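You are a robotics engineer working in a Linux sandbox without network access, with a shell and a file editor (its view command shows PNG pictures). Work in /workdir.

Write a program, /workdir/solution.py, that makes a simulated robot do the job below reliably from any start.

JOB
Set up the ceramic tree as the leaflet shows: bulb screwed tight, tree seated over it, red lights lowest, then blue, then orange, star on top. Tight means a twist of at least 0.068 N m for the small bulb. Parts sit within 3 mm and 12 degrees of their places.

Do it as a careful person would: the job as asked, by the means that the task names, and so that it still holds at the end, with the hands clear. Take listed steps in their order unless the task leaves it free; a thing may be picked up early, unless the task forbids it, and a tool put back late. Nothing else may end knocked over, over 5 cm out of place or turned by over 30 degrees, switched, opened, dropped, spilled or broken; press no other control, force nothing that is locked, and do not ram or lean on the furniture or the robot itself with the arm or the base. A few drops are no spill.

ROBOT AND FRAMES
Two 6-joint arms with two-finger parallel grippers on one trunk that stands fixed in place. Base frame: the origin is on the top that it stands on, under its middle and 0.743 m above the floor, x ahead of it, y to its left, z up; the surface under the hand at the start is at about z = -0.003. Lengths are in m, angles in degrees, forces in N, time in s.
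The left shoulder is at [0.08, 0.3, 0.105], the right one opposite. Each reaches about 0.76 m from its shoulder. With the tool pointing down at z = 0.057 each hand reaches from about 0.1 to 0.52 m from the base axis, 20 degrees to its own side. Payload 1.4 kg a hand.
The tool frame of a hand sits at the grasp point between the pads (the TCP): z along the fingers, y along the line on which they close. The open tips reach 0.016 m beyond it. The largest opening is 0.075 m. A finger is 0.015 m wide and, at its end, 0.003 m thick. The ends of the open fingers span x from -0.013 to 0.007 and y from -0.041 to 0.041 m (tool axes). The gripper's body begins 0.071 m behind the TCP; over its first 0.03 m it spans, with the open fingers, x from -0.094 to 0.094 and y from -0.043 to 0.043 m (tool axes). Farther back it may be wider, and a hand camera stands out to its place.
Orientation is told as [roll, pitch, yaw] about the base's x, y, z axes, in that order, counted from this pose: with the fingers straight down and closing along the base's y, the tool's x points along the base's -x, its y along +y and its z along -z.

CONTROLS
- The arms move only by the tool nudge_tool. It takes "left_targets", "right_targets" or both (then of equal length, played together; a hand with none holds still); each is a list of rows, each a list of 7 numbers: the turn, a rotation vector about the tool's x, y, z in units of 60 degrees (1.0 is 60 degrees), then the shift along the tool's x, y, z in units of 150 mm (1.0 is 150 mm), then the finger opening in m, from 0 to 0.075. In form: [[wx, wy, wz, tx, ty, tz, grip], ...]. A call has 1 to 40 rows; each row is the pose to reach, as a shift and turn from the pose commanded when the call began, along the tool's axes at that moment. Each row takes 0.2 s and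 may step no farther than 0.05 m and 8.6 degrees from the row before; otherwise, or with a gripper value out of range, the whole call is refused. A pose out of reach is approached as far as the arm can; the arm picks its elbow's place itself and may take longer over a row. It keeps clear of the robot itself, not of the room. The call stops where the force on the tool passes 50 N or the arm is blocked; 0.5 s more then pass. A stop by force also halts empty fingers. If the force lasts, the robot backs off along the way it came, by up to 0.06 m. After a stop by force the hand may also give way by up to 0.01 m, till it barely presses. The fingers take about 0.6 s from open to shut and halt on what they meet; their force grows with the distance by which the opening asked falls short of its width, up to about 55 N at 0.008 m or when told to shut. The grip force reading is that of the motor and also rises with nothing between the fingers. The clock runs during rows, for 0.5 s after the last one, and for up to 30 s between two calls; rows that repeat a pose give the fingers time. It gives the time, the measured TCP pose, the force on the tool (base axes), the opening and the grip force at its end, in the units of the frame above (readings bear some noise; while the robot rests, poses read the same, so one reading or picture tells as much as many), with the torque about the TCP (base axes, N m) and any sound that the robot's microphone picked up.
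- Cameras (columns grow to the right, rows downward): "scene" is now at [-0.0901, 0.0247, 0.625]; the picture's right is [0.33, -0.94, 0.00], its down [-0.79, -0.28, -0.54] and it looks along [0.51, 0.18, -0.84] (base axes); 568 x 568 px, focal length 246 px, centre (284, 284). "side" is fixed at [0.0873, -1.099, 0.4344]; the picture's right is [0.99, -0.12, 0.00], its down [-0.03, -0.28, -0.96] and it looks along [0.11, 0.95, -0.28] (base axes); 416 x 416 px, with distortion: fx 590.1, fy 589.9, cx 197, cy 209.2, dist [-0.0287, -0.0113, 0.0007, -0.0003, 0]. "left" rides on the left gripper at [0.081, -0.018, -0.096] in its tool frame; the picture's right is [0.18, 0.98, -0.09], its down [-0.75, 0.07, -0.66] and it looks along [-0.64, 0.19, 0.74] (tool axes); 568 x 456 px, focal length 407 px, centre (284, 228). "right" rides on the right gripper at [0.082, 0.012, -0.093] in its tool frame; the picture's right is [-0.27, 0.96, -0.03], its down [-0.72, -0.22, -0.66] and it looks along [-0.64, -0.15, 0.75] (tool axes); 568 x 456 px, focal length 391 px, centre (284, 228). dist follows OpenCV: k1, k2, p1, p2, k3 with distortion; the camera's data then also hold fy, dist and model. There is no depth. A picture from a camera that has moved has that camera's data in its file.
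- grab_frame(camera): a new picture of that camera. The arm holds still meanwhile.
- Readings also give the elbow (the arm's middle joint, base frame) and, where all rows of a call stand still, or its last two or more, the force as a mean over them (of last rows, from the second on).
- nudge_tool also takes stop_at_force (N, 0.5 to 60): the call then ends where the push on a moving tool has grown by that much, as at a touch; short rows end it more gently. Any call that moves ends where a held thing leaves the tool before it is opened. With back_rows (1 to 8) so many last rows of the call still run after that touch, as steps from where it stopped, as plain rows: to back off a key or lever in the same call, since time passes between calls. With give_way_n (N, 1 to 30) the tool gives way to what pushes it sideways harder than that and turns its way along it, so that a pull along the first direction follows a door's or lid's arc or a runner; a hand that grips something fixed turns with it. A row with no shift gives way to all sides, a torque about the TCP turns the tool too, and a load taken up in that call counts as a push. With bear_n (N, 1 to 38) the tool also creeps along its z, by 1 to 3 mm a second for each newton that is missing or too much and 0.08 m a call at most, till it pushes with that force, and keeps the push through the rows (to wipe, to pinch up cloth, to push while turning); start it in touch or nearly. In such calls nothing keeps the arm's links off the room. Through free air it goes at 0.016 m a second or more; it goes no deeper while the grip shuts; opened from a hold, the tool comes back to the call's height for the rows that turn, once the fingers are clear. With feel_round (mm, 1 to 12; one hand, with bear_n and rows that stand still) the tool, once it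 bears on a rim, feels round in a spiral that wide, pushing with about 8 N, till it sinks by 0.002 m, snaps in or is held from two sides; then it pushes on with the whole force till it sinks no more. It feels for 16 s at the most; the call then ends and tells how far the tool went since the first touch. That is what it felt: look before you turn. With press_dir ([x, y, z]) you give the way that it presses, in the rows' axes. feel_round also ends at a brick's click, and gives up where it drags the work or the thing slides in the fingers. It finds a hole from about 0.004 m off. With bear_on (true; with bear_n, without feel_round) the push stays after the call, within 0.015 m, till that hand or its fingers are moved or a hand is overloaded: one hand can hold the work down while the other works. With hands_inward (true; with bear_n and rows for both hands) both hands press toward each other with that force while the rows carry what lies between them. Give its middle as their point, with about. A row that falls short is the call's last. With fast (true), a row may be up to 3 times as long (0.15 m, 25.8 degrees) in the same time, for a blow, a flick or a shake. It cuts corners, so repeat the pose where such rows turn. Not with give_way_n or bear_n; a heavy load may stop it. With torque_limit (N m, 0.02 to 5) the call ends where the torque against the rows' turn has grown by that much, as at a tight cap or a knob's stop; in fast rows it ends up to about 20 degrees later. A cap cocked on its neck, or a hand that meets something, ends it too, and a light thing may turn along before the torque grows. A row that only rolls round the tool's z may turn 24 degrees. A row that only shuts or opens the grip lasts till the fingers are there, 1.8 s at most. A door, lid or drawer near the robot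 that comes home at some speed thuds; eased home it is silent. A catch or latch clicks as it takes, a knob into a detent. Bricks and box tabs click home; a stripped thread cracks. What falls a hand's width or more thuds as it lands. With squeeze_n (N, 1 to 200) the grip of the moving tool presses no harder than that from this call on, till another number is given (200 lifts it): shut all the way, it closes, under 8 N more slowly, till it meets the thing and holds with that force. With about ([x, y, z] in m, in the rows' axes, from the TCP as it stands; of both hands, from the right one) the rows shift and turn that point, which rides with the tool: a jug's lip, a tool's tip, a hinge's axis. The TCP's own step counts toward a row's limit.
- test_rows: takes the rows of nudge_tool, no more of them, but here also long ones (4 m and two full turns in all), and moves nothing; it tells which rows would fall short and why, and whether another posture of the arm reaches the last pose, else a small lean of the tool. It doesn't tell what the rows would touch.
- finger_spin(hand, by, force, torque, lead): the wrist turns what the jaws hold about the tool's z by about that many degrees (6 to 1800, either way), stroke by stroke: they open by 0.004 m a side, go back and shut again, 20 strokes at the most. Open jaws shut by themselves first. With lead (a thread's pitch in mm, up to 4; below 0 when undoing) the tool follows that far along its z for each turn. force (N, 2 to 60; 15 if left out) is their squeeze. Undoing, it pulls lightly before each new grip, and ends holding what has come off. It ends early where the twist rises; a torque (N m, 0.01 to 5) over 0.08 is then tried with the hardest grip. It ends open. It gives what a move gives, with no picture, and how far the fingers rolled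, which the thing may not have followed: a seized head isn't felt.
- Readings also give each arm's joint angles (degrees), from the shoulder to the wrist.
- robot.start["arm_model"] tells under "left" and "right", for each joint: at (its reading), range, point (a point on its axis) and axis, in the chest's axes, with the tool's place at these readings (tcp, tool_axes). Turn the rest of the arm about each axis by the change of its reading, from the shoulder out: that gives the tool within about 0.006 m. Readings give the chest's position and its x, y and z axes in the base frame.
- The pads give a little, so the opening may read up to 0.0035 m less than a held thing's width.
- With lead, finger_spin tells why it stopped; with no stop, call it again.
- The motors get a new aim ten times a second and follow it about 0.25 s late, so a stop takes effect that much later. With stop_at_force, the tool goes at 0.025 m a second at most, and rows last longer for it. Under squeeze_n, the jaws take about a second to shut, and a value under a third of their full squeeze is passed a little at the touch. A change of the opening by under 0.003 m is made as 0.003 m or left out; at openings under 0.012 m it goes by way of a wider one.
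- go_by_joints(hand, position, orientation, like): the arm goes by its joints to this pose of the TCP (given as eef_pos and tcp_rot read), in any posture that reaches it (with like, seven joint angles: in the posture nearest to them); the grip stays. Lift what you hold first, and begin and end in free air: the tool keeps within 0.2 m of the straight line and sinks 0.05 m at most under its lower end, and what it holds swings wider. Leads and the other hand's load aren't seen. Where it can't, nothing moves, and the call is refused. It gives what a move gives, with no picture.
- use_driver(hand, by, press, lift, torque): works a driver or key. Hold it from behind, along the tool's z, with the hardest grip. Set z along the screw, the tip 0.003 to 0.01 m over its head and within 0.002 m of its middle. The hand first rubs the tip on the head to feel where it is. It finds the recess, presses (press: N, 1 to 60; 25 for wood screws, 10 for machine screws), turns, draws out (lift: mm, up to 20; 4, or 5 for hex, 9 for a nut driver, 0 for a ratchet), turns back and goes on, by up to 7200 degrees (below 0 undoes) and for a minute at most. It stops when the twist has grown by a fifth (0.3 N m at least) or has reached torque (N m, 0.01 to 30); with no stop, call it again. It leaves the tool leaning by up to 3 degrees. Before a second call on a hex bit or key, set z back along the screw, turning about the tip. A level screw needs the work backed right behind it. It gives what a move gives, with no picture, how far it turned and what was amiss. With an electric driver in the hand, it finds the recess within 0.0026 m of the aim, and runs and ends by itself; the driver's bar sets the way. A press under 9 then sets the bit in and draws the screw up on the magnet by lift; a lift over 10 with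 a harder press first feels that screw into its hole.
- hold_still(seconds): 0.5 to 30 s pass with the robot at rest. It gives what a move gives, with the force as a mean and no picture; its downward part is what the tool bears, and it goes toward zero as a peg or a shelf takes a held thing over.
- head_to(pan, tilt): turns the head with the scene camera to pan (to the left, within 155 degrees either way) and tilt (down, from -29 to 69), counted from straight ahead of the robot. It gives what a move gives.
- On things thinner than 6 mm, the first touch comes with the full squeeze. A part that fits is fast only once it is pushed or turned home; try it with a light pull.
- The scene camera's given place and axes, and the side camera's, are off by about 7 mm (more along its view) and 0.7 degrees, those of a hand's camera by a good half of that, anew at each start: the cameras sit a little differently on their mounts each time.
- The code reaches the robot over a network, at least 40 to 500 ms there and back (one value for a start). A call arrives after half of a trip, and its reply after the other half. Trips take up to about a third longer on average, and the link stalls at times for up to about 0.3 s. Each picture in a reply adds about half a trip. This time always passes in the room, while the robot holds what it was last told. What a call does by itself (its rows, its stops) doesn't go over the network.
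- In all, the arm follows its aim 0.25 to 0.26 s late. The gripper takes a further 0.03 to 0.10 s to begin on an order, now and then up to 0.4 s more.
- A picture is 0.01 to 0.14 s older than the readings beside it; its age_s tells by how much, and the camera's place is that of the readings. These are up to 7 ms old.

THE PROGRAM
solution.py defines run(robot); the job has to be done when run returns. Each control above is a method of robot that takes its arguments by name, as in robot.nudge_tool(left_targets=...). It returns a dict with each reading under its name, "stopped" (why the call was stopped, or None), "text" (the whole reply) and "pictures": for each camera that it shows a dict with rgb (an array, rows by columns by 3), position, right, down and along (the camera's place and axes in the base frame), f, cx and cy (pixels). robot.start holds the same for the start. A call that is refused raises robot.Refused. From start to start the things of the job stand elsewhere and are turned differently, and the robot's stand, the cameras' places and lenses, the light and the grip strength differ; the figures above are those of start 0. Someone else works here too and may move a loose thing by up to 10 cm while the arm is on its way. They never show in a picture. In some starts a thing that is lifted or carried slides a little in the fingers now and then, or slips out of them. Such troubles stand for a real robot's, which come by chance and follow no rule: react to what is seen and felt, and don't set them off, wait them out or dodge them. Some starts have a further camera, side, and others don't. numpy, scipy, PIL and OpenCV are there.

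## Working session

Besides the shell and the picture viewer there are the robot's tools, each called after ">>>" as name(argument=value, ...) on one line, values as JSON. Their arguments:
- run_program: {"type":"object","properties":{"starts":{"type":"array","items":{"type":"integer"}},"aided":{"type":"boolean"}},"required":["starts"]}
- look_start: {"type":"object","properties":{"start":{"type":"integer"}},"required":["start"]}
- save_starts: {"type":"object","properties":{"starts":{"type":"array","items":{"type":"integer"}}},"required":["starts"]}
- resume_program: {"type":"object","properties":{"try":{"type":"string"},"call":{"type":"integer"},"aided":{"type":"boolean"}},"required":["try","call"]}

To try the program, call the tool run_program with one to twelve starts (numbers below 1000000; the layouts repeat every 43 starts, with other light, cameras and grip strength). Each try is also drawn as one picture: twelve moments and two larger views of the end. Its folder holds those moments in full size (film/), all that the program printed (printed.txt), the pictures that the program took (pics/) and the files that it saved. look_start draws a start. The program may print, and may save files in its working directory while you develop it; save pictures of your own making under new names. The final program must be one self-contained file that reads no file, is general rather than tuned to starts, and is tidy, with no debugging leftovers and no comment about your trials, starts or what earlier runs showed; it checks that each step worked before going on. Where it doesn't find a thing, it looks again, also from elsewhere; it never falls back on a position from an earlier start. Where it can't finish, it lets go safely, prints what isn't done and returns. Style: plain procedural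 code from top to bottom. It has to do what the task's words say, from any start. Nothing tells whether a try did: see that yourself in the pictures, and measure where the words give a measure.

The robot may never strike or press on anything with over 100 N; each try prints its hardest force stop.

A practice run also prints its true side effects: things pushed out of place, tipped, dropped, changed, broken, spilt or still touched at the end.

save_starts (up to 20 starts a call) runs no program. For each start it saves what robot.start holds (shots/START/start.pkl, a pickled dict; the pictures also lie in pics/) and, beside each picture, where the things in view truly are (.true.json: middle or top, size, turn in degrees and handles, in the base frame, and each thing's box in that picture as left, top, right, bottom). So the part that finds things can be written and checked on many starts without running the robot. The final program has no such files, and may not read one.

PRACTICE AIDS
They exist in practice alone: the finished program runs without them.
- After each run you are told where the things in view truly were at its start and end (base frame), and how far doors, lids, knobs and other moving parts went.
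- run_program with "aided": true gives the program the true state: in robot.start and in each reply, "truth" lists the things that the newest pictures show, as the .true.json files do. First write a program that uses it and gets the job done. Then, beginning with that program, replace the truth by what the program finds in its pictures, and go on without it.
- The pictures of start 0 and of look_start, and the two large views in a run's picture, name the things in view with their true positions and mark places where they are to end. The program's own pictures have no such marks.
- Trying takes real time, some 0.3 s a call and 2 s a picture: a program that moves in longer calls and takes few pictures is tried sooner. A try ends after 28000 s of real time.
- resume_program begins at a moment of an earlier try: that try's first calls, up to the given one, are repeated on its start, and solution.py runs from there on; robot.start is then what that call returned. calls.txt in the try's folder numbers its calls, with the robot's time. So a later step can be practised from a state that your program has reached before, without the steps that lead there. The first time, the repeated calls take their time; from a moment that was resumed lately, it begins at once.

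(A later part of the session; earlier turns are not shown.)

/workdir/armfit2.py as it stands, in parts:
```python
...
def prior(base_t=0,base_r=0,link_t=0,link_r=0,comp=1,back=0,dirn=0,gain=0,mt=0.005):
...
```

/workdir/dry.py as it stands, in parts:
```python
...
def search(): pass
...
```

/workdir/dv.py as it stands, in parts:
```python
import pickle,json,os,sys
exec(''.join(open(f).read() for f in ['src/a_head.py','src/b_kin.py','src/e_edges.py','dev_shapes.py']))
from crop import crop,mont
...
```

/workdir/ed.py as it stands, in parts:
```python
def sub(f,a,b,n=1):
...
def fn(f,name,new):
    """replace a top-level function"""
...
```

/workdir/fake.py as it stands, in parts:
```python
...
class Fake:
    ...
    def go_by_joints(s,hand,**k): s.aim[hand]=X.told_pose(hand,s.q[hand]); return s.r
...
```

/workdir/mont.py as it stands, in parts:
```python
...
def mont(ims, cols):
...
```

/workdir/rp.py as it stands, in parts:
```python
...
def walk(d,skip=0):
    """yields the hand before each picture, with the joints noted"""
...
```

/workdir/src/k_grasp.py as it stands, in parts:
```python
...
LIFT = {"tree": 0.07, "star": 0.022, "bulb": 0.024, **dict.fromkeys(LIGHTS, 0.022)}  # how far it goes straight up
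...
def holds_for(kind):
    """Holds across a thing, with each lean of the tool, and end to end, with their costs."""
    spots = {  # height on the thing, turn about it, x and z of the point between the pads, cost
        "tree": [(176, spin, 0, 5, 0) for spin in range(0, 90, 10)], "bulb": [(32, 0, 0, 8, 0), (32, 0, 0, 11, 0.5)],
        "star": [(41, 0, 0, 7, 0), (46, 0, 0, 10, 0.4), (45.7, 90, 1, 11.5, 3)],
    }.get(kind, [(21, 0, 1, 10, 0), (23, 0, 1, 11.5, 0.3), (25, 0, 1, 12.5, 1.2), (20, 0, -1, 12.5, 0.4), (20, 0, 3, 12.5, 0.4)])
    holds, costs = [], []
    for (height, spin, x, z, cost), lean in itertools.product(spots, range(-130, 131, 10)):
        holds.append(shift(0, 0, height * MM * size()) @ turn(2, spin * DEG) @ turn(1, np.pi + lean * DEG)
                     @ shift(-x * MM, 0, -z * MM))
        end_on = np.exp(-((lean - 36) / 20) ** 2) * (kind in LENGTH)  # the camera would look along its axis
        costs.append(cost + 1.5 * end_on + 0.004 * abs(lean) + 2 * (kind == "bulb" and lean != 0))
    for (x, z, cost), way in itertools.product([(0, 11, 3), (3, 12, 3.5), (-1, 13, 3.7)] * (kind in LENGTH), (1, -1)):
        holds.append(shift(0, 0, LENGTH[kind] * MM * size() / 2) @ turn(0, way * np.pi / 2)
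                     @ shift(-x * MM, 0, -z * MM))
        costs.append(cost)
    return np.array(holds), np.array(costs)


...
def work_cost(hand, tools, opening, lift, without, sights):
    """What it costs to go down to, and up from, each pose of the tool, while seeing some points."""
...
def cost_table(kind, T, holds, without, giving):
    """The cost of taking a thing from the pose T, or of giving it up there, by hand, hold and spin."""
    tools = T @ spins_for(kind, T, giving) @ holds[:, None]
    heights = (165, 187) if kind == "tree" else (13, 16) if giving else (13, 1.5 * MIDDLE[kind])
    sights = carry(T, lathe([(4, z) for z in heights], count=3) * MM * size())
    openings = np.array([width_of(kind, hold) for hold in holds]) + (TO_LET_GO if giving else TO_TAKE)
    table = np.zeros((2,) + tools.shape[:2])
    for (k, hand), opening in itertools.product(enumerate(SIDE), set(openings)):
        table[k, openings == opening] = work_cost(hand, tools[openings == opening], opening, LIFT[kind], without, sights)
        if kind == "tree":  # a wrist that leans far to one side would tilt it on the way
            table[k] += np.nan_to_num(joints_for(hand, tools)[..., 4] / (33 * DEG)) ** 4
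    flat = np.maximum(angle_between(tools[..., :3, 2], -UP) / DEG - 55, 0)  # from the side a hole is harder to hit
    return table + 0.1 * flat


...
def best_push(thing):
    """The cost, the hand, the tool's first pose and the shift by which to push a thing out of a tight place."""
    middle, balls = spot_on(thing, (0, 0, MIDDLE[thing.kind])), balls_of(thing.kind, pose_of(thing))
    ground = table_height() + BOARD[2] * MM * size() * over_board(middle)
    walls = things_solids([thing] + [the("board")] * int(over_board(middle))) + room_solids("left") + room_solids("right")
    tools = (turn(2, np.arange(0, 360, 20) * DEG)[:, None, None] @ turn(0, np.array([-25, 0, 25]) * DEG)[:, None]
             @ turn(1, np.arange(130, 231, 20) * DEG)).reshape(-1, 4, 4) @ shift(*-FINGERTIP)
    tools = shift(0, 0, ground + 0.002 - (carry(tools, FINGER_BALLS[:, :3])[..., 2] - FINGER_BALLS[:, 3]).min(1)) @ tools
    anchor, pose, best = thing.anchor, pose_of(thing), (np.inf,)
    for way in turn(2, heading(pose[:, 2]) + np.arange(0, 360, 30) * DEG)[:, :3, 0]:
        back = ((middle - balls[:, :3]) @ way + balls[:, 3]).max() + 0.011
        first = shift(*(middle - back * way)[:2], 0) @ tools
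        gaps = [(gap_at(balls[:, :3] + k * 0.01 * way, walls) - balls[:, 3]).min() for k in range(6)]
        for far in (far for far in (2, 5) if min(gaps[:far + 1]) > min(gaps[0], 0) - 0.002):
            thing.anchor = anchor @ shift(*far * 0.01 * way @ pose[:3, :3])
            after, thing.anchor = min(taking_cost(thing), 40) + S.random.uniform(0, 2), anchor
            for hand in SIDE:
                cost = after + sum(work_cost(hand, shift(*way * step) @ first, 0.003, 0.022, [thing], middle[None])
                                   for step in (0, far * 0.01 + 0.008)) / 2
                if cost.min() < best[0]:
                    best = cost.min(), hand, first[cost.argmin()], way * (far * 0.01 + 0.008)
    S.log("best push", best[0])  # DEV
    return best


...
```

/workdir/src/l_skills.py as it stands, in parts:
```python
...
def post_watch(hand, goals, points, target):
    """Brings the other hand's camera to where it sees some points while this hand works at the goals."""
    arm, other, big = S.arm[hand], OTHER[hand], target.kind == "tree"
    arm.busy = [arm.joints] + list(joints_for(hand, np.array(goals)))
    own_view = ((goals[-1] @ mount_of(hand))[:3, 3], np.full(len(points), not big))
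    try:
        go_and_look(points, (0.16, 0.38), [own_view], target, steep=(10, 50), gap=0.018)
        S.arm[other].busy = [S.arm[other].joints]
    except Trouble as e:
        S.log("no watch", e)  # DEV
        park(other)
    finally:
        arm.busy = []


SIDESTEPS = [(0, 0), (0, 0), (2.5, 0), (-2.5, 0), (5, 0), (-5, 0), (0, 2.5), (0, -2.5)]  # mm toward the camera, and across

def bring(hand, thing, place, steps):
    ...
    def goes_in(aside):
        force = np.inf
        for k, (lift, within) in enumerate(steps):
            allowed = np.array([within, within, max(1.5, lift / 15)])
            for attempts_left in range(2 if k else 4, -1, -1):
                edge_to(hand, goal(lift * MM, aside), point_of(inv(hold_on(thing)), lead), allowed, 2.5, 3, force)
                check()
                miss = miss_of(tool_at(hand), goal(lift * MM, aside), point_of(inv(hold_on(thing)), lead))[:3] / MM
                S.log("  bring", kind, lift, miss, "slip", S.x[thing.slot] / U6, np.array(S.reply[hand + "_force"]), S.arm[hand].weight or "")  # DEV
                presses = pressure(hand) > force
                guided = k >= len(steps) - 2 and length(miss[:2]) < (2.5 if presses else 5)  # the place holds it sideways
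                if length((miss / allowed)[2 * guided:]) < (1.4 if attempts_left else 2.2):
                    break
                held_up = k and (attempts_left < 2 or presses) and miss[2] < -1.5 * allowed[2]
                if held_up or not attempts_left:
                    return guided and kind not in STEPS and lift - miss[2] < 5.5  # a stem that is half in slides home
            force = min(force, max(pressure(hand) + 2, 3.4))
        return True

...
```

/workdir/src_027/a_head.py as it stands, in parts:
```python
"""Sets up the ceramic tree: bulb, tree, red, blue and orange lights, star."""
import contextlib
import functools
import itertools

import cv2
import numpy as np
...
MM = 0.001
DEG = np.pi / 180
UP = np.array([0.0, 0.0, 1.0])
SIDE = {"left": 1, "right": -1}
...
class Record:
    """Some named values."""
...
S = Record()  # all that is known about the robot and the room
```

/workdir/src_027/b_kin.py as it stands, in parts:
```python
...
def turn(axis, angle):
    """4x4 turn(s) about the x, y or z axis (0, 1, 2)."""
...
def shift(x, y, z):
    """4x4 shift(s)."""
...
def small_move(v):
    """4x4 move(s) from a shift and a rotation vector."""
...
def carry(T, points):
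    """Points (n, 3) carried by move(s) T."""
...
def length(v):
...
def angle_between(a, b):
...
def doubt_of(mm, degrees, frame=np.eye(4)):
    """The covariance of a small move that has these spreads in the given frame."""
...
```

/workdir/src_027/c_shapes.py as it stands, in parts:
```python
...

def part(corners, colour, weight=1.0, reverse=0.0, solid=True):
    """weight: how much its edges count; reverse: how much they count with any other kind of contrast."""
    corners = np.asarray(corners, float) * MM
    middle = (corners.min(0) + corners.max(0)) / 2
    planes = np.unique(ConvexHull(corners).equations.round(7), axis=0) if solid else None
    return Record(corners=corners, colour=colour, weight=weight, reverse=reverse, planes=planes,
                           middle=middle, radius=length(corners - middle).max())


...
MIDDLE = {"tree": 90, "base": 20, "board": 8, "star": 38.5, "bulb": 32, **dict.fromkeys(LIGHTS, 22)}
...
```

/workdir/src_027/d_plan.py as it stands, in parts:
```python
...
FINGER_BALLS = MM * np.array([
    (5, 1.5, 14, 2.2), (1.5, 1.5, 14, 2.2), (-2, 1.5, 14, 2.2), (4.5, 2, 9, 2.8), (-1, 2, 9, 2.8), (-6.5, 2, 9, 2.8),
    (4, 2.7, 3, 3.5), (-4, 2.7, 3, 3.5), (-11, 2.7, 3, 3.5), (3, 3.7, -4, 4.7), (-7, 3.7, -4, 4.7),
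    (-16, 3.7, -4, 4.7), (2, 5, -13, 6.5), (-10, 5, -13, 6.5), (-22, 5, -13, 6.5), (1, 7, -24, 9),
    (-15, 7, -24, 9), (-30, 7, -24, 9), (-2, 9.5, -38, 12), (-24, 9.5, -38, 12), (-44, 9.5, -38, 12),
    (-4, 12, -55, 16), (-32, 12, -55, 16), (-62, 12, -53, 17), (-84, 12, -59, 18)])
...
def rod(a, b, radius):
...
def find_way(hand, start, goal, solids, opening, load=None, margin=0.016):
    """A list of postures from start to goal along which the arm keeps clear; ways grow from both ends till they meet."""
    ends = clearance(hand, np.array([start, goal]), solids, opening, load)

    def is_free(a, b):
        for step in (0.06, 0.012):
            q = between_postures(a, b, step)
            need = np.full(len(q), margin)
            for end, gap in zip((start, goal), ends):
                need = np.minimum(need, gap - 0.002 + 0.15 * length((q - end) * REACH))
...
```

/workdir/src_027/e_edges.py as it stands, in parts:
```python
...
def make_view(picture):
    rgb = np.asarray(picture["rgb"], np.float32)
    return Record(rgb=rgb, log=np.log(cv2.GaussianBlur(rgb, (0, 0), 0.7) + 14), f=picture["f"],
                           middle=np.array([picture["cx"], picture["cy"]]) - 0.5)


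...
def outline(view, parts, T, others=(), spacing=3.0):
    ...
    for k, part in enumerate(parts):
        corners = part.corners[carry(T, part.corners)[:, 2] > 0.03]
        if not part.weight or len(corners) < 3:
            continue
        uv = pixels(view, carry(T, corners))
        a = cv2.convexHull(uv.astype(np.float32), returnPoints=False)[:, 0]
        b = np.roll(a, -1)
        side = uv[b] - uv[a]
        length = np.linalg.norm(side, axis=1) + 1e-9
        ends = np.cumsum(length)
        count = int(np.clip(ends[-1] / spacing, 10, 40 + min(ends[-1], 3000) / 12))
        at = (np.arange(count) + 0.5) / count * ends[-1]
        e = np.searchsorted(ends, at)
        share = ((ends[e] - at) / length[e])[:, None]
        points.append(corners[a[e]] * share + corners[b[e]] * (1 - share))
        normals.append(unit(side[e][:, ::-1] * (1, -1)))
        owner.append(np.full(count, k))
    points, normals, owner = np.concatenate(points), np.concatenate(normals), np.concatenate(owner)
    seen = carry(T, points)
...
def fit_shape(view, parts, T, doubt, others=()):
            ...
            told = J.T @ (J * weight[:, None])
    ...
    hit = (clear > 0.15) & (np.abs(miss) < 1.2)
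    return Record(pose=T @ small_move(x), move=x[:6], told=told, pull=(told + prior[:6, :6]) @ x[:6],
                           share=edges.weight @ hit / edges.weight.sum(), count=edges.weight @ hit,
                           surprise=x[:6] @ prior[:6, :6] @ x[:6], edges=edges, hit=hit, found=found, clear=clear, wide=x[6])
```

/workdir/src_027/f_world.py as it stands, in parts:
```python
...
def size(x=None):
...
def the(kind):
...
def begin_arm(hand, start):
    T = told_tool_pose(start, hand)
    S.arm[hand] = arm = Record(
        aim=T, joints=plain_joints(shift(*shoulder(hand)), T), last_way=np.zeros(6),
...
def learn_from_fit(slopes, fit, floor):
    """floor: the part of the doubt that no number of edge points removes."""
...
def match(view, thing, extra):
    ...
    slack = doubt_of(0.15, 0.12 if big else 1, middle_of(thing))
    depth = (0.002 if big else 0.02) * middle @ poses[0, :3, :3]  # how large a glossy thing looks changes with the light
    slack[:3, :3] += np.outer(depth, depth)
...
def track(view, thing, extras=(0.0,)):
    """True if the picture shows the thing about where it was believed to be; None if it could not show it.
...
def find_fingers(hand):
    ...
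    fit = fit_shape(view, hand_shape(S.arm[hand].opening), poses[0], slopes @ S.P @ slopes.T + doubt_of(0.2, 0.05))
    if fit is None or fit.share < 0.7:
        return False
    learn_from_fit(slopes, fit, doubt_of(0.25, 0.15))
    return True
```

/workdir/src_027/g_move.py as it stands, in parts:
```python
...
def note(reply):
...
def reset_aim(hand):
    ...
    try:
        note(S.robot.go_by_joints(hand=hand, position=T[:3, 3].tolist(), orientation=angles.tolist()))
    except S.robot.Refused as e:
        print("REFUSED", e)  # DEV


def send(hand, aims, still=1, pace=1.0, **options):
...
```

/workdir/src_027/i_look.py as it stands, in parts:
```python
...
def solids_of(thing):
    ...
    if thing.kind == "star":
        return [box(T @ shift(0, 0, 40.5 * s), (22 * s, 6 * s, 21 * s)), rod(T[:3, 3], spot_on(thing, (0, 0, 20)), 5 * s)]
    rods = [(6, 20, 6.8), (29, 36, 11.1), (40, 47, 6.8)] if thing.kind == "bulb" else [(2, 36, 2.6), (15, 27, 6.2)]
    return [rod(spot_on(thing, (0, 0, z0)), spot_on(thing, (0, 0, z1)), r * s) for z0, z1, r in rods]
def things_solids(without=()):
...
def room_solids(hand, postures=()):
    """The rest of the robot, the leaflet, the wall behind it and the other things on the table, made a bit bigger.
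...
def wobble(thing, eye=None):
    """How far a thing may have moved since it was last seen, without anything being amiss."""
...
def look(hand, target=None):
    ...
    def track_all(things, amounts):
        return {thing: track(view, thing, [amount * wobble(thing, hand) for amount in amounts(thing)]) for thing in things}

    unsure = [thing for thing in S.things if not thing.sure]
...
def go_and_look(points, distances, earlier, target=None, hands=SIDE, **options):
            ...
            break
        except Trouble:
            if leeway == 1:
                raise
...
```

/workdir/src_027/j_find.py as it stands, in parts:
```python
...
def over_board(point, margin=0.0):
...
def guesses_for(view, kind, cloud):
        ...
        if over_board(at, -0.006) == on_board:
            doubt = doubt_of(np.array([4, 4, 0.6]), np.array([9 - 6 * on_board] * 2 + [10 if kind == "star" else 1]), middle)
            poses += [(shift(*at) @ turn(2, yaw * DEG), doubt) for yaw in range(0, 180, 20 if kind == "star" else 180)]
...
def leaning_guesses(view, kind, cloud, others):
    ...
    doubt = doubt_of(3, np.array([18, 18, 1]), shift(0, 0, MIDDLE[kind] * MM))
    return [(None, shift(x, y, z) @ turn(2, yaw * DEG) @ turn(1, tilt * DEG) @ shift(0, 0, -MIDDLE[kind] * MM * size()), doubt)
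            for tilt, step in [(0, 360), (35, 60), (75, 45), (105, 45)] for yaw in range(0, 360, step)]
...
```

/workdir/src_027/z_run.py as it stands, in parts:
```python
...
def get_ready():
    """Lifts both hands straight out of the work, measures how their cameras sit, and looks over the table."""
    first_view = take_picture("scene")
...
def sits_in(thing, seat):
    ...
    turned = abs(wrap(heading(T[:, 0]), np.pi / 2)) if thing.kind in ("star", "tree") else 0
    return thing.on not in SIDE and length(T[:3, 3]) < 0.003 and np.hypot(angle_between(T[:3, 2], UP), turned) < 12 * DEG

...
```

```bash
cd /workdir && cat mk.sh dev_rec.py ed.py; python -c "import pyflakes" ; python -c "import pycodestyle"; awk 'length>120 && !/# DEV/ {print FILENAME":"FNR": "length}' src/*.py; grep -n '# DEV' src/*.py | cut -c1-110
```

```text
#!/bin/bash
# mk.sh [max steps, snapshot paths...] : dev build
cd /workdir; cat src/*.py dev_rec.py > solution.py
if [ -n "$1" ]; then echo "STEPS_MAX=$1" >> solution.py; shift; echo "RESUME=[$(for p in "$@"; do echo -n "'/workdir/$p',"; done)]" >> solution.py; fi
[ -f dev_extra.py ] && cat dev_extra.py >> solution.py
python -c "import solution"


import pickle,time,traceback,os
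class Rec:
    def __init__(s,r): s.r=r; s.log=[]; s.start=r.start; s.Refused=r.Refused; s.n=0; s.t=0; s.truth=r.start.get('truth'); s.pics=0
    def put(s,x):
        with open('rec.bin','ab') as f: pickle.dump(x,f)
    def __getattr__(s,n):
        def f(**k):
            s.n+=1
            try: o=getattr(s.r,n)(**k)
            except s.r.Refused as e: s.put((n,k,str(e))); raise
            c=dict(o)
            if c.get('pictures'): c['pictures']={a:{x:(cv2.imencode('.png',np.asarray(y))[1] if x=='rgb' else y) for x,y in p.items()} for a,p in o['pictures'].items()}; s.pics+=1
            s.put((n,k,c)); s.t=o.get('time',s.t) or s.t
            if o.get('truth') and n=='grab_frame': s.truth=o['truth']
            if o.get('stopped') or n=='finger_spin' or 'out of reach' in o['text'] or 'sound' in o['text'].lower() or 'heard' in o['text'].lower(): _log('!!',n,o.get('stopped'),'|'.join(l for l in o['text'].split('\n') if not l.startswith(('left_','right_','chest','head ','time')))[:400])
            return o
        return f
def _fmt(a):
    if isinstance(a,np.ndarray): return str(np.round(a,1).tolist()).replace(' ','')
    if isinstance(a,float): return '%.3g'%a
    return str(a)
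def _log(*a):
    with open('log.txt','a') as f: f.write('%d %.0fs p%d '%(REC.n,REC.t,REC.pics)+' '.join(_fmt(x) for x in a)+'\n')
def _plain(o,seen):
    if isinstance(o,Record):
        if id(o) not in seen: seen[id(o)]=d={'__rec':1}; d.update({k:_plain(v,seen) for k,v in vars(o).items() if k not in ('robot','log','snap','fits','fit','dbg','numbers','reply','shown','drawn','spots','overview') or (k=='log' and o is not S)})
        return seen[id(o)]
    if isinstance(o,dict): return {k:_plain(v,seen) for k,v in o.items()}
    if isinstance(o,(list,tuple)): return type(o)(_plain(v,seen) for v in o)
    return o
def _back(o,seen):
    if isinstance(o,dict) and '__rec' in o:
        if id(o) not in seen: seen[id(o)]=r=Record(); vars(r).update({k:_back(v,seen) for k,v in o.items() if k!='__rec'})
        return seen[id(o)]
    if isinstance(o,dict): return {k:_back(v,seen) for k,v in o.items()}
    if isinstance(o,(list,tuple)): return type(o)(_back(v,seen) for v in o)
    return o
def _snap(name):
    _log('SNAP',name); d=_plain(S,{})
    for a in d['arm'].values(): a['view']={**a['view'],'rgb':np.zeros(a['view']['rgb'].shape[:2]+(0,)),'log':None}
    pickle.dump(d,open('snap_%04d.pkl'%REC.n,'wb'))
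def _load(path):
    vars(S).update(vars(_back(pickle.load(open(path,'rb')),{}))); S.numbers=itertools.count(1000); S.fits=[]; vars(S).setdefault('ghosts',[]); [(vars(t).setdefault('missed',[]),vars(t).setdefault('backing',0)) for t in S.things]; S.bottles=[b if isinstance(b,Record) else Record(foot=b,radius=.037) for b in S.bottles]
_take=take_picture; _LAST=[]
def _flush():
    if _LAST:
        v,n=_LAST.pop(); k=1.5; im=np.ascontiguousarray((255*(v.rgb[...,::-1]/255)**0.75).astype(np.uint8)); o=cv2.resize(im,None,fx=k,fy=k,interpolation=cv2.INTER_CUBIC)
        for f in getattr(v,'drawn',{}).values():
            if f is not None:
                for u,h in zip((pixels(v,carry(f.pose,f.edges.points))+.5)*k-.5,f.hit): cv2.circle(o,tuple((np.clip(u,-99,2000)*16).astype(int).tolist()),12,(0,255,0) if h else (255,0,255),-1,cv2.LINE_AA,4)
        if v.camera=='scene':
            for b in S.bottles: cv2.polylines(o,[(pixels(v,carry(inv(v.pose),lathe([(b.radius+.02,z)],b.foot)))*k).astype(np.int32) for z in (0,.23)],True,(0,0,255),1)
            if S.leaflet is not None: cv2.polylines(o,[(pixels(v,carry(inv(v.pose)@S.leaflet,LEAFLET[0].corners))*k).astype(np.int32)],True,(255,255,0))
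        if S.at_work and S.at_work[1] in S.things: t=S.at_work[1]; open('at.txt','a').write('%d %d %d\n'%(n,*np.clip(pixels(v,point_of(inv(v.pose),spot_on(t,(0,0,MIDDLE[t.kind]*.6)))),0,568)))
        cv2.putText(o,'%d %s'%(n,v.camera),(3,18),0,0.7,(0,255,255),2); cv2.imwrite('v%03d.jpg'%n,o,[1,88])
    S.fits=[]
def take_picture(camera):
    _flush(); v=_take(camera); v.drawn={}; _LAST.append((v,REC.pics)); return v
_track=track
def track(view,thing,*a,**k):
    r=_track(view,thing,*a,**k); d=getattr(view,'drawn',{}); old=d.get(thing.number)
    if thing.fit is not None and (old is None or thing.fit.share>old.share): d[thing.number]=thing.fit
    return r
def _report():
    for t in S.things:
        T=pose_of(t); _log(' ',t.number,t.kind,spot_on(t,(0,0,{'star':30.8,'bulb':26.6,'tree':93.5,'base':21.5,'board':7.6}.get(t.kind,19.4)))/MM,'tilt %.0f yaw %.0f'%(angle_between(T[:3,2],UP)/DEG,heading(T[:,0] if T[2,2]>.7 else T[:,2])/DEG))
_run=run; _begin=begin; RESUME=None; STEPS_MAX=999
def run(robot):
    global REC,begin,get_ready
    REC=Rec(robot); S.fits=[]; S.log=_log; S.snap=_snap; t0=time.time(); open('log.txt','w').close(); REC.put(robot.start)
    if RESUME:
        def off(p): _load(p); return sum(np.abs(told_pose(h,S.arm[h].joints)[:3,3]-robot.start[h+'_eef_pos']).sum() for h in SIDE)
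        path=min(RESUME,key=off)
        def begin(r): _load(path); S.robot=r; REC.n=int(path[-8:-4]); S.reply=r.start
        def snap(name,left=[STEPS_MAX]):
            _snap(name); left[0]-=1
            if left[0]<0: raise SystemError('enough')
        S.snap=snap
        def get_ready(): pass
    try: _run(REC)
    except Exception: _log(traceback.format_exc()); print(traceback.format_exc()[-300:])
    _flush(); _report(); _log('size %.3f table %.1f real %.0f cpu %.0f'%(size(),table_height()/MM,time.time()-t0,time.process_time()))
U6=np.array([MM]*3+[DEG]*3)
def sub(f,a,b,n=1):
    s=open('/workdir/src/'+f).read(); assert s.count(a)>=1,(f,a); assert n==0 or s.count(a)==n,(f,a,s.count(a)); open('/workdir/src/'+f,'w').write(s.replace(a,b))
def fn(f,name,new):
    """replace a top-level function"""
    import re
    s=open('/workdir/src/'+f).read(); m=re.search(r'^def %s\(.*?(?=\n\n\n|\n*\Z)'%name,s,re.S|re.M); assert m,(f,name)
    e=m.end()+(3 if not new.strip() else 0)
    open('/workdir/src/'+f,'w').write(s[:m.start()]+new.strip('\n')+s[e:])
src/d_plan.py:147: 121
src/e_edges.py:191: 125
src/f_world.py:336: 121
src/i_look.py:17: 122
src/i_look.py:186: 123
src/j_find.py:67: 125
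src/j_find.py:122: 127
src/k_grasp.py:23: 129
src/k_grasp.py:71: 121
src/k_grasp.py:206: 122
src/k_grasp.py:209: 121
src/l_skills.py:159: 123
src/l_skills.py:195: 122
src/z_run.py:36: 121
src/f_world.py:155:    thing.number = next(S.numbers)  # DEV
src/f_world.py:222:    S.numbers = itertools.count()  # DEV
src/f_world.py:359:    S.fits.append((thing.kind, fit))  # DEV
src/g_move.py:47:        print("REFUSED", e)  # DEV
src/h_room.py:91:    S.log("find_big", thing.kind, fit and fit.share, fit and T[:2, 3] / MM)  # DEV
src/h_room.py:116:    S.fits.append(("leaflet", fit))  # DEV
src/i_look.py:76:        S.log("pull", pull_of(hand) / DEG)  # DEV
src/i_look.py:171:        S.log("flip", light.number)  # DEV
src/i_look.py:196:        S.log("relocate", list(again.values()))  # DEV
src/j_find.py:155:    S.log("found", thing.kind, thing.number, float(vars(thing).get("hue", 0)), verdicts, pos
src/j_find.py:204:            S.log("settle", thing.kind, view.camera, round(yaw / DEG))  # DEV
src/j_find.py:241:        S.log("leaflet moved", ((left + right) / 2 - S.leaflet[:3, 3]) / MM, "bottles", np.a
src/k_grasp.py:223:    S.log("best push", best[0])  # DEV
src/l_skills.py:83:    S.log("take", kind, thing.number, "miss", miss_of(tool_at(hand), goal(0), pads) / U6)  
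src/l_skills.py:87:    S.log("  width", S.arm[hand].width / MM, width / MM, "force", S.reply[hand + "_gripper_
src/l_skills.py:153:        S.log("no watch", e)  # DEV
src/l_skills.py:193:                S.log("  bring", kind, lift, miss, "slip", S.x[thing.slot] / U6, np.array(
src/l_skills.py:217:        S.log("RIM", tried)  # DEV
src/l_skills.py:245:    S.log("put", kind, move_size(inv(seat_pose(place) @ spin) @ pose_of(thing)) / U6)  # D
src/l_skills.py:262:    S.log("put aside", thing.kind, T[:3, 3] / MM, cost.min())  # DEV
src/l_skills.py:273:    S.log("push", thing.kind, thing.number, hand, way / MM)  # DEV
src/l_skills.py:296:    S.log("move", thing.kind, thing.number, hand, move.to.name, "cost", move.cost, "lean",
src/l_skills.py:384:        S.log("   ", np.array(S.reply[hand + "_force"]), miss_of(tool_at(hand), over_bulb(
src/l_skills.py:390:        S.log("stroke", round(turned / DEG), "squeeze", squeeze, "twist", twist, "idle", i
src/z_run.py:48:    S.log("lost", thing.kind, thing.number)  # DEV
src/z_run.py:69:    S.log("check_on", thing.kind, thing.number, shown, len(earlier))  # DEV
src/z_run.py:92:    S.log("inspect", len(earlier), [thing.number for thing in unseen])  # DEV
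src/z_run.py:211:        S.snap("next")  # DEV
src/z_run.py:219:            S.log("TROUBLE", trouble if isinstance(trouble, Trouble) else traceback.format_exTraceback (most recent call last):
  File "<string>", line 1, in <module>
    import pyflakes
ModuleNotFoundError: No module named 'pyflakes'
Traceback (most recent call last):
  File "<string>", line 1, in <module>
    import pycodestyle
ModuleNotFoundError: No module named 'pycodestyle'
```

```bash
cd /workdir && python - <<'EOF'
import cv2,glob,numpy as np
from mont import mont
ims=[]
for d in sorted(glob.glob('runs/027_*'))+['runs/026_start18']:
    im=cv2.imread(sorted(glob.glob(d+'/pics/*scene.png'))[0])
    ims.append(cv2.resize(im[20:220,230:568],None,fx=1.35,fy=1.35,interpolation=cv2.INTER_CUBIC))
cv2.imwrite('view/a.png',mont(ims,3))
EOF
```

```text
(no output)
```

View /workdir/view/a.png

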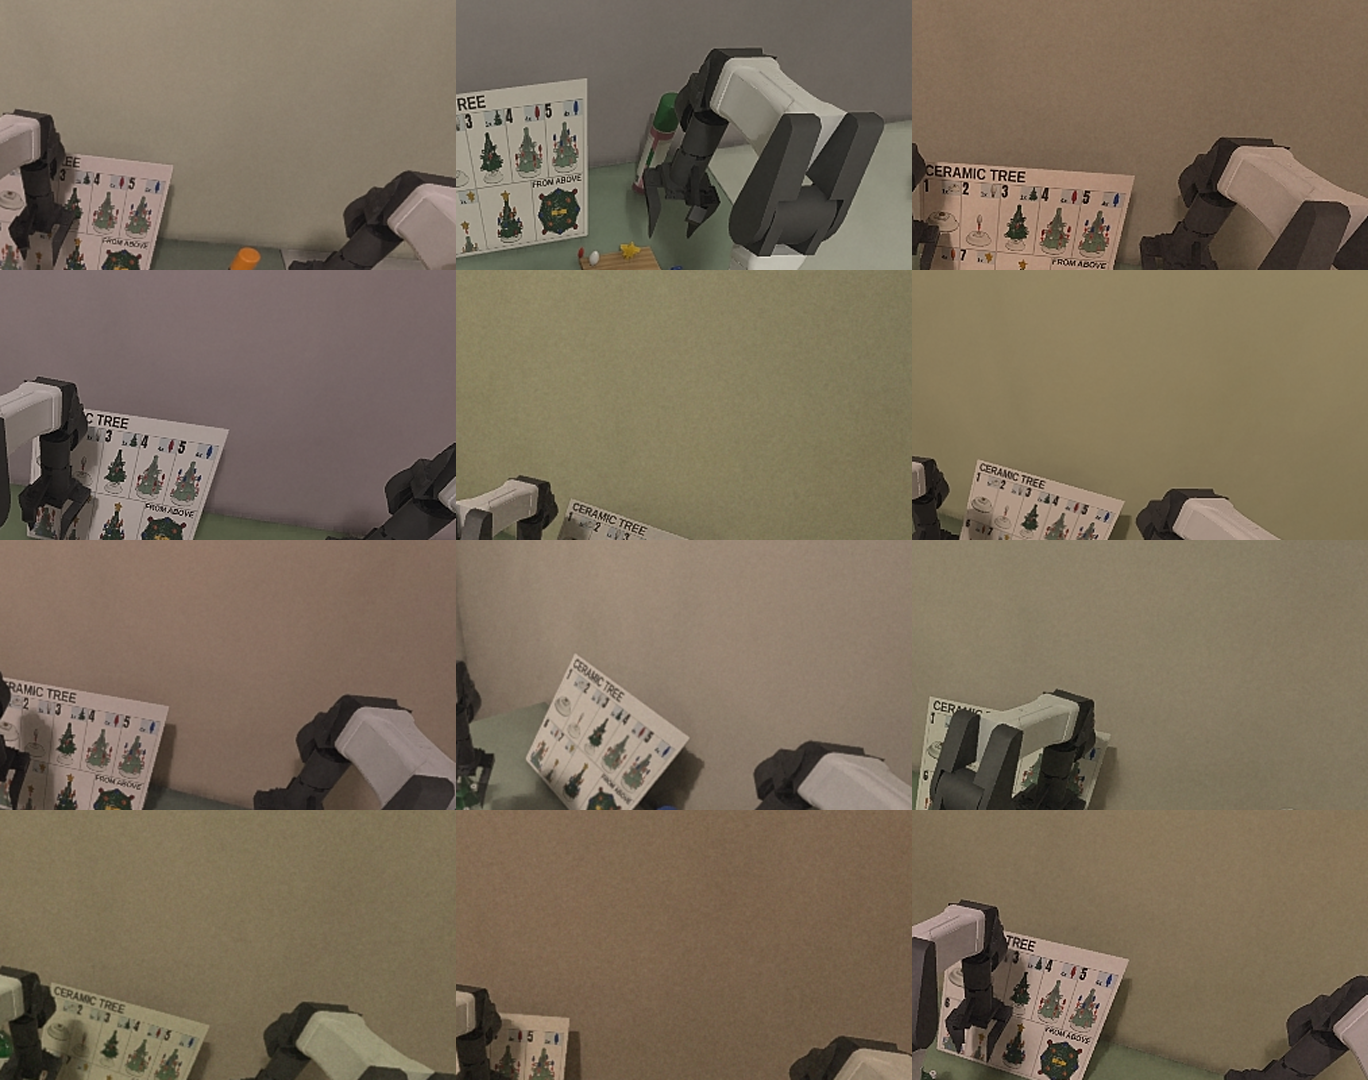

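```bash
cd /workdir && cat > e2.py <<'EOF'
from ed import *
sub('a_head.py', '''"""Sets up the ceramic tree: bulb, tree, red, blue and orange lights, star."""
''', '''"""Sets up the ceramic tree: bulb, tree, red, blue and orange lights, star.

The head camera finds the big things and the hands' cameras find the small ones, by fitting known shapes to the
pictures. Each part is taken and seated under the cameras' eyes; what slips or moves is searched for and done again.
"""
''')
sub('a_head.py', '''room


''', '''room


''')
sub('c_shapes.py', '''                           middle=middle, radius''', '''                  middle=middle, radius''')
sub('e_edges.py', '''                           middle=np.array''', '''                  middle=np.array''')
sub('e_edges.py', '''
                           mix=''', '''
                  mix=''')
sub('e_edges.py', '''
                           reverse=''', '''
                  reverse=''')
sub('e_edges.py', '''
                           weight=''', '''
                  weight=''')
sub('e_edges.py', '''                           share=edges.weight @ hit / edges.weight.sum(), count=edges.weight @ hit,
                           surprise=x[:6] @ prior[:6, :6] @ x[:6], edges=edges, hit=hit, found=found, clear=clear, wide=x[6])''',
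'''                  share=edges.weight @ hit / edges.weight.sum(), count=edges.weight @ hit,
                  hit=hit,  # DEV
                  surprise=x[:6] @ prior[:6, :6] @ x[:6], edges=edges)''')
sub('e_edges.py', 'Record(pose=T @ small_move(x), move=x[:6], told', 'Record(pose=T @ small_move(x), told')
sub('e_edges.py', '''        length = np.linalg.norm(side, axis=1) + 1e-9
        ends = np.cumsum(length)''', '''        lengths = length(side) + 1e-9
        ends = np.cumsum(lengths)''')
sub('e_edges.py', '/ length[e])', '/ lengths[e])')
sub('d_plan.py', '''"""A list of postures from start to goal along which the arm keeps clear; ways grow from both ends till they meet."""''',
    '''"""Postures from start to goal along which the arm keeps clear; ways grow from both ends till they meet."""''')
sub('f_world.py', '''  # how large a glossy thing looks changes with the light''', '''  # a glossy thing's size changes with the light''')
sub('f_world.py', '''  # a glossy thing's size changes with the light''', '''  # gloss makes its seeming size unsure''')
sub('f_world.py', '''    if fit is None or fit.share < 0.7:
        return False
    learn_from_fit(slopes, fit, doubt_of(0.25, 0.15))
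    return True''', '''    if fit is not None and fit.share >= 0.7:
        learn_from_fit(slopes, fit, doubt_of(0.25, 0.15))''')
sub('g_move.py', '''    try:
        note(S.robot.go_by_joints(hand=hand, position=T[:3, 3].tolist(), orientation=angles.tolist()))
    except S.robot.Refused as e:
        print("REFUSED", e)  # DEV
''', '''    with contextlib.suppress(S.robot.Refused):
        note(S.robot.go_by_joints(hand=hand, position=T[:3, 3].tolist(), orientation=angles.tolist()))
''')
sub('i_look.py', '''(22 * s, 6 * s, 21 * s)), rod(''', '''(22 * s, 6 * s, 21 * s)),
                rod(''')
sub('i_look.py', '''        return {thing: track(view, thing, [amount * wobble(thing, hand) for amount in amounts(thing)]) for thing in things}''',
'''        return {thing: track(view, thing, [amount * wobble(thing, hand) for amount in amounts(thing)])
                for thing in things}''')
sub('j_find.py', '''            doubt = doubt_of(np.array([4, 4, 0.6]), np.array([9 - 6 * on_board] * 2 + [10 if kind == "star" else 1]), middle)''',
'''            tilt = 3 if on_board else 9
            doubt = doubt_of(np.array([4, 4, 0.6]), np.array([tilt, tilt, 10 if kind == "star" else 1]), middle)''')
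sub('j_find.py', '''    return [(None, shift(x, y, z) @ turn(2, yaw * DEG) @ turn(1, tilt * DEG) @ shift(0, 0, -MIDDLE[kind] * MM * size()), doubt)''',
'''    to_foot = shift(0, 0, -MIDDLE[kind] * MM * size())
    return [(None, shift(x, y, z) @ turn(2, yaw * DEG) @ turn(1, tilt * DEG) @ to_foot, doubt)''')
sub('k_grasp.py', '''    }.get(kind, [(21, 0, 1, 10, 0), (23, 0, 1, 11.5, 0.3), (25, 0, 1, 12.5, 1.2), (20, 0, -1, 12.5, 0.4), (20, 0, 3, 12.5, 0.4)])''',
'''    }.get(kind, [(21, 0, 1, 10, 0), (23, 0, 1, 11.5, 0.3), (25, 0, 1, 12.5, 1.2), (20, 0, -1, 12.5, 0.4),
                 (20, 0, 3, 12.5, 0.4)])''')
sub('k_grasp.py', '''        table[k, openings == opening] = work_cost(hand, tools[openings == opening], opening, LIFT[kind], without, sights)''',
'''        these = openings == opening
        table[k, these] = work_cost(hand, tools[these], opening, LIFT[kind], without, sights)''')
sub('k_grasp.py', '''    walls = things_solids([thing] + [the("board")] * int(over_board(middle))) + room_solids("left") + room_solids("right")''',
'''    walls = things_solids([thing, the("board")] if over_board(middle) else [thing])
    walls += room_solids("left") + room_solids("right")''')
sub('k_grasp.py', '''    tools = shift(0, 0, ground + 0.002 - (carry(tools, FINGER_BALLS[:, :3])[..., 2] - FINGER_BALLS[:, 3]).min(1)) @ tools''',
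'''    lowest = (carry(tools, FINGER_BALLS[:, :3])[..., 2] - FINGER_BALLS[:, 3]).min(1)
    tools = shift(0, 0, ground + 0.002 - lowest) @ tools''')
sub('l_skills.py', '''SIDESTEPS = [(0, 0), (0, 0), (2.5, 0), (-2.5, 0), (5, 0), (-5, 0), (0, 2.5), (0, -2.5)]  # mm toward the camera, and across''',
'''# Where a hole is tried for, in mm toward the camera and across.
SIDESTEPS = [(0, 0), (0, 0), (2.5, 0), (-2.5, 0), (5, 0), (-5, 0), (0, 2.5), (0, -2.5)]''')
sub('l_skills.py', '''(2.5 if presses else 5)  # the place holds it sideways''', '''(2.5 if presses else 5)  # held by its place''')
sub('l_skills.py', '''    except Trouble as e:
        S.log("no watch", e)  # DEV''', '''    except Trouble:
        S.log("no watch", traceback.format_exc().split(":")[-1].strip())  # DEV''')
sub('z_run.py', '''    return thing.on not in SIDE and length(T[:3, 3]) < 0.003 and np.hypot(angle_between(T[:3, 2], UP), turned) < 12 * DEG''',
'''    tilted = angle_between(T[:3, 2], UP)
    return thing.on not in SIDE and length(T[:3, 3]) < 0.003 and np.hypot(tilted, turned) < 12 * DEG''')
EOF
python e2.py
cat > fin.py <<'EOF'
# builds final.py from src without the DEV lines, and lints it
import glob,re,ast,builtins,collections
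s='\n\n\n'.join(open(f).read().strip('\n') for f in sorted(glob.glob('/workdir/src/*.py')))+'\n'
s=''.join(l for l in s.splitlines(True) if not l.rstrip().endswith('# DEV'))
open('/workdir/final.py','w').write(s)
t=ast.parse(s)
loads=collections.Counter(n.id for n in ast.walk(t) if isinstance(n,ast.Name) and isinstance(n.ctx,ast.Load))
top=set()
for n in t.body:
    if isinstance(n,(ast.FunctionDef,ast.ClassDef)): names=[n.name]
    elif isinstance(n,ast.Assign): names=[m.id for x in n.targets for m in ast.walk(x) if isinstance(m,ast.Name)]
    elif isinstance(n,(ast.Import,ast.ImportFrom)): names=[a.asname or a.name for a in n.names]
    else: names=[]
    for x in names:
        if x in top: print('twice',x)
        top.add(x)
        if not loads[x] and x!='run': print('unused',x)
for n in t.body:
    if isinstance(n,ast.FunctionDef):
        st={m.id for m in ast.walk(n) if isinstance(m,ast.Name) and isinstance(m.ctx,ast.Store)}|{m.arg for m in ast.walk(n) if isinstance(m,ast.arg)}|{m.name for m in ast.walk(n) if isinstance(m,ast.FunctionDef) and m is not n}|{m.name for m in ast.walk(n) if isinstance(m,ast.ExceptHandler) and m.name}
        ld={m.id for m in ast.walk(n) if isinstance(m,ast.Name) and isinstance(m.ctx,ast.Load)}
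        if st-ld-{'_'}: print(n.name,'unused',st-ld-{'_'})
        if ld-st-top-set(dir(builtins)): print(n.name,'undefined',ld-st-top-set(dir(builtins)))
        if st&top: print(n.name,'shadows',st&top)
ra={n.attr for n in ast.walk(t) if isinstance(n,ast.Attribute) and isinstance(n.ctx,ast.Load)}
wa={n.attr for n in ast.walk(t) if isinstance(n,ast.Attribute) and isinstance(n.ctx,ast.Store)}|{k.arg for n in ast.walk(t) if isinstance(n,ast.Call) and getattr(n.func,'id','')=='Record' for k in n.keywords}
print('never read',wa-ra)
print('long',[i for i,l in enumerate(s.splitlines(),1) if len(l)>120], 'blank',len(re.findall('\n\n\n\n',s)),'lines',s.count('\n'))
EOF
python fin.py
```

```text
distance_to shadows {'size'}
ray_entry shadows {'part'}
outline shadows {'part'}
fit_shape shadows {'search'}
begin_arm unused {'arm'}
tree_guesses unused {'score'}
never read set()
long [] blank 0 lines 2655
```

```bash
cd /workdir && cat > e3.py <<'EOF'
from ed import *
import re
def rename(f,name,a,b):
    s=open('src/'+f).read(); m=re.search(r'^def %s\(.*?(?=\n\n\n|\n*\Z)'%name,s,re.S|re.M)
    body=m.group(0); parts=re.split(r'(""".*?""")',body,flags=re.S)
    fn(f,name,''.join(p if p.startswith('"""') else re.sub(r'(?<![\w.])%s\b'%a,b,p) for p in parts))
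rename('d_plan.py','distance_to','size','measures')
rename('e_edges.py','ray_entry','part','piece')
rename('e_edges.py','outline','part','piece')
rename('e_edges.py','fit_shape','search','reach')
sub('f_world.py','S.arm[hand] = arm = Record(','S.arm[hand] = Record(')
EOF
python e3.py; python fin.py; ./mk.sh; export OMP_NUM_THREADS=1 OPENBLAS_NUM_THREADS=1; time python dry.py 20 2>&1 | tail -8; cp -r src src_028
```

```text
tree_guesses unused {'score'}
never read set()
long [] blank 0 lines 2655
20 cpu 49 things 17 moves buL0 trL1 reL1 reL1 reL1 reR2 blL1 blL2 blR2 blR4 orL1 orR2 orR3 orR-10 orL3 stL0 | nowatch 0 | The tree is set up.
real	0m50.312s
user	0m49.681s
sys	0m0.650s
```

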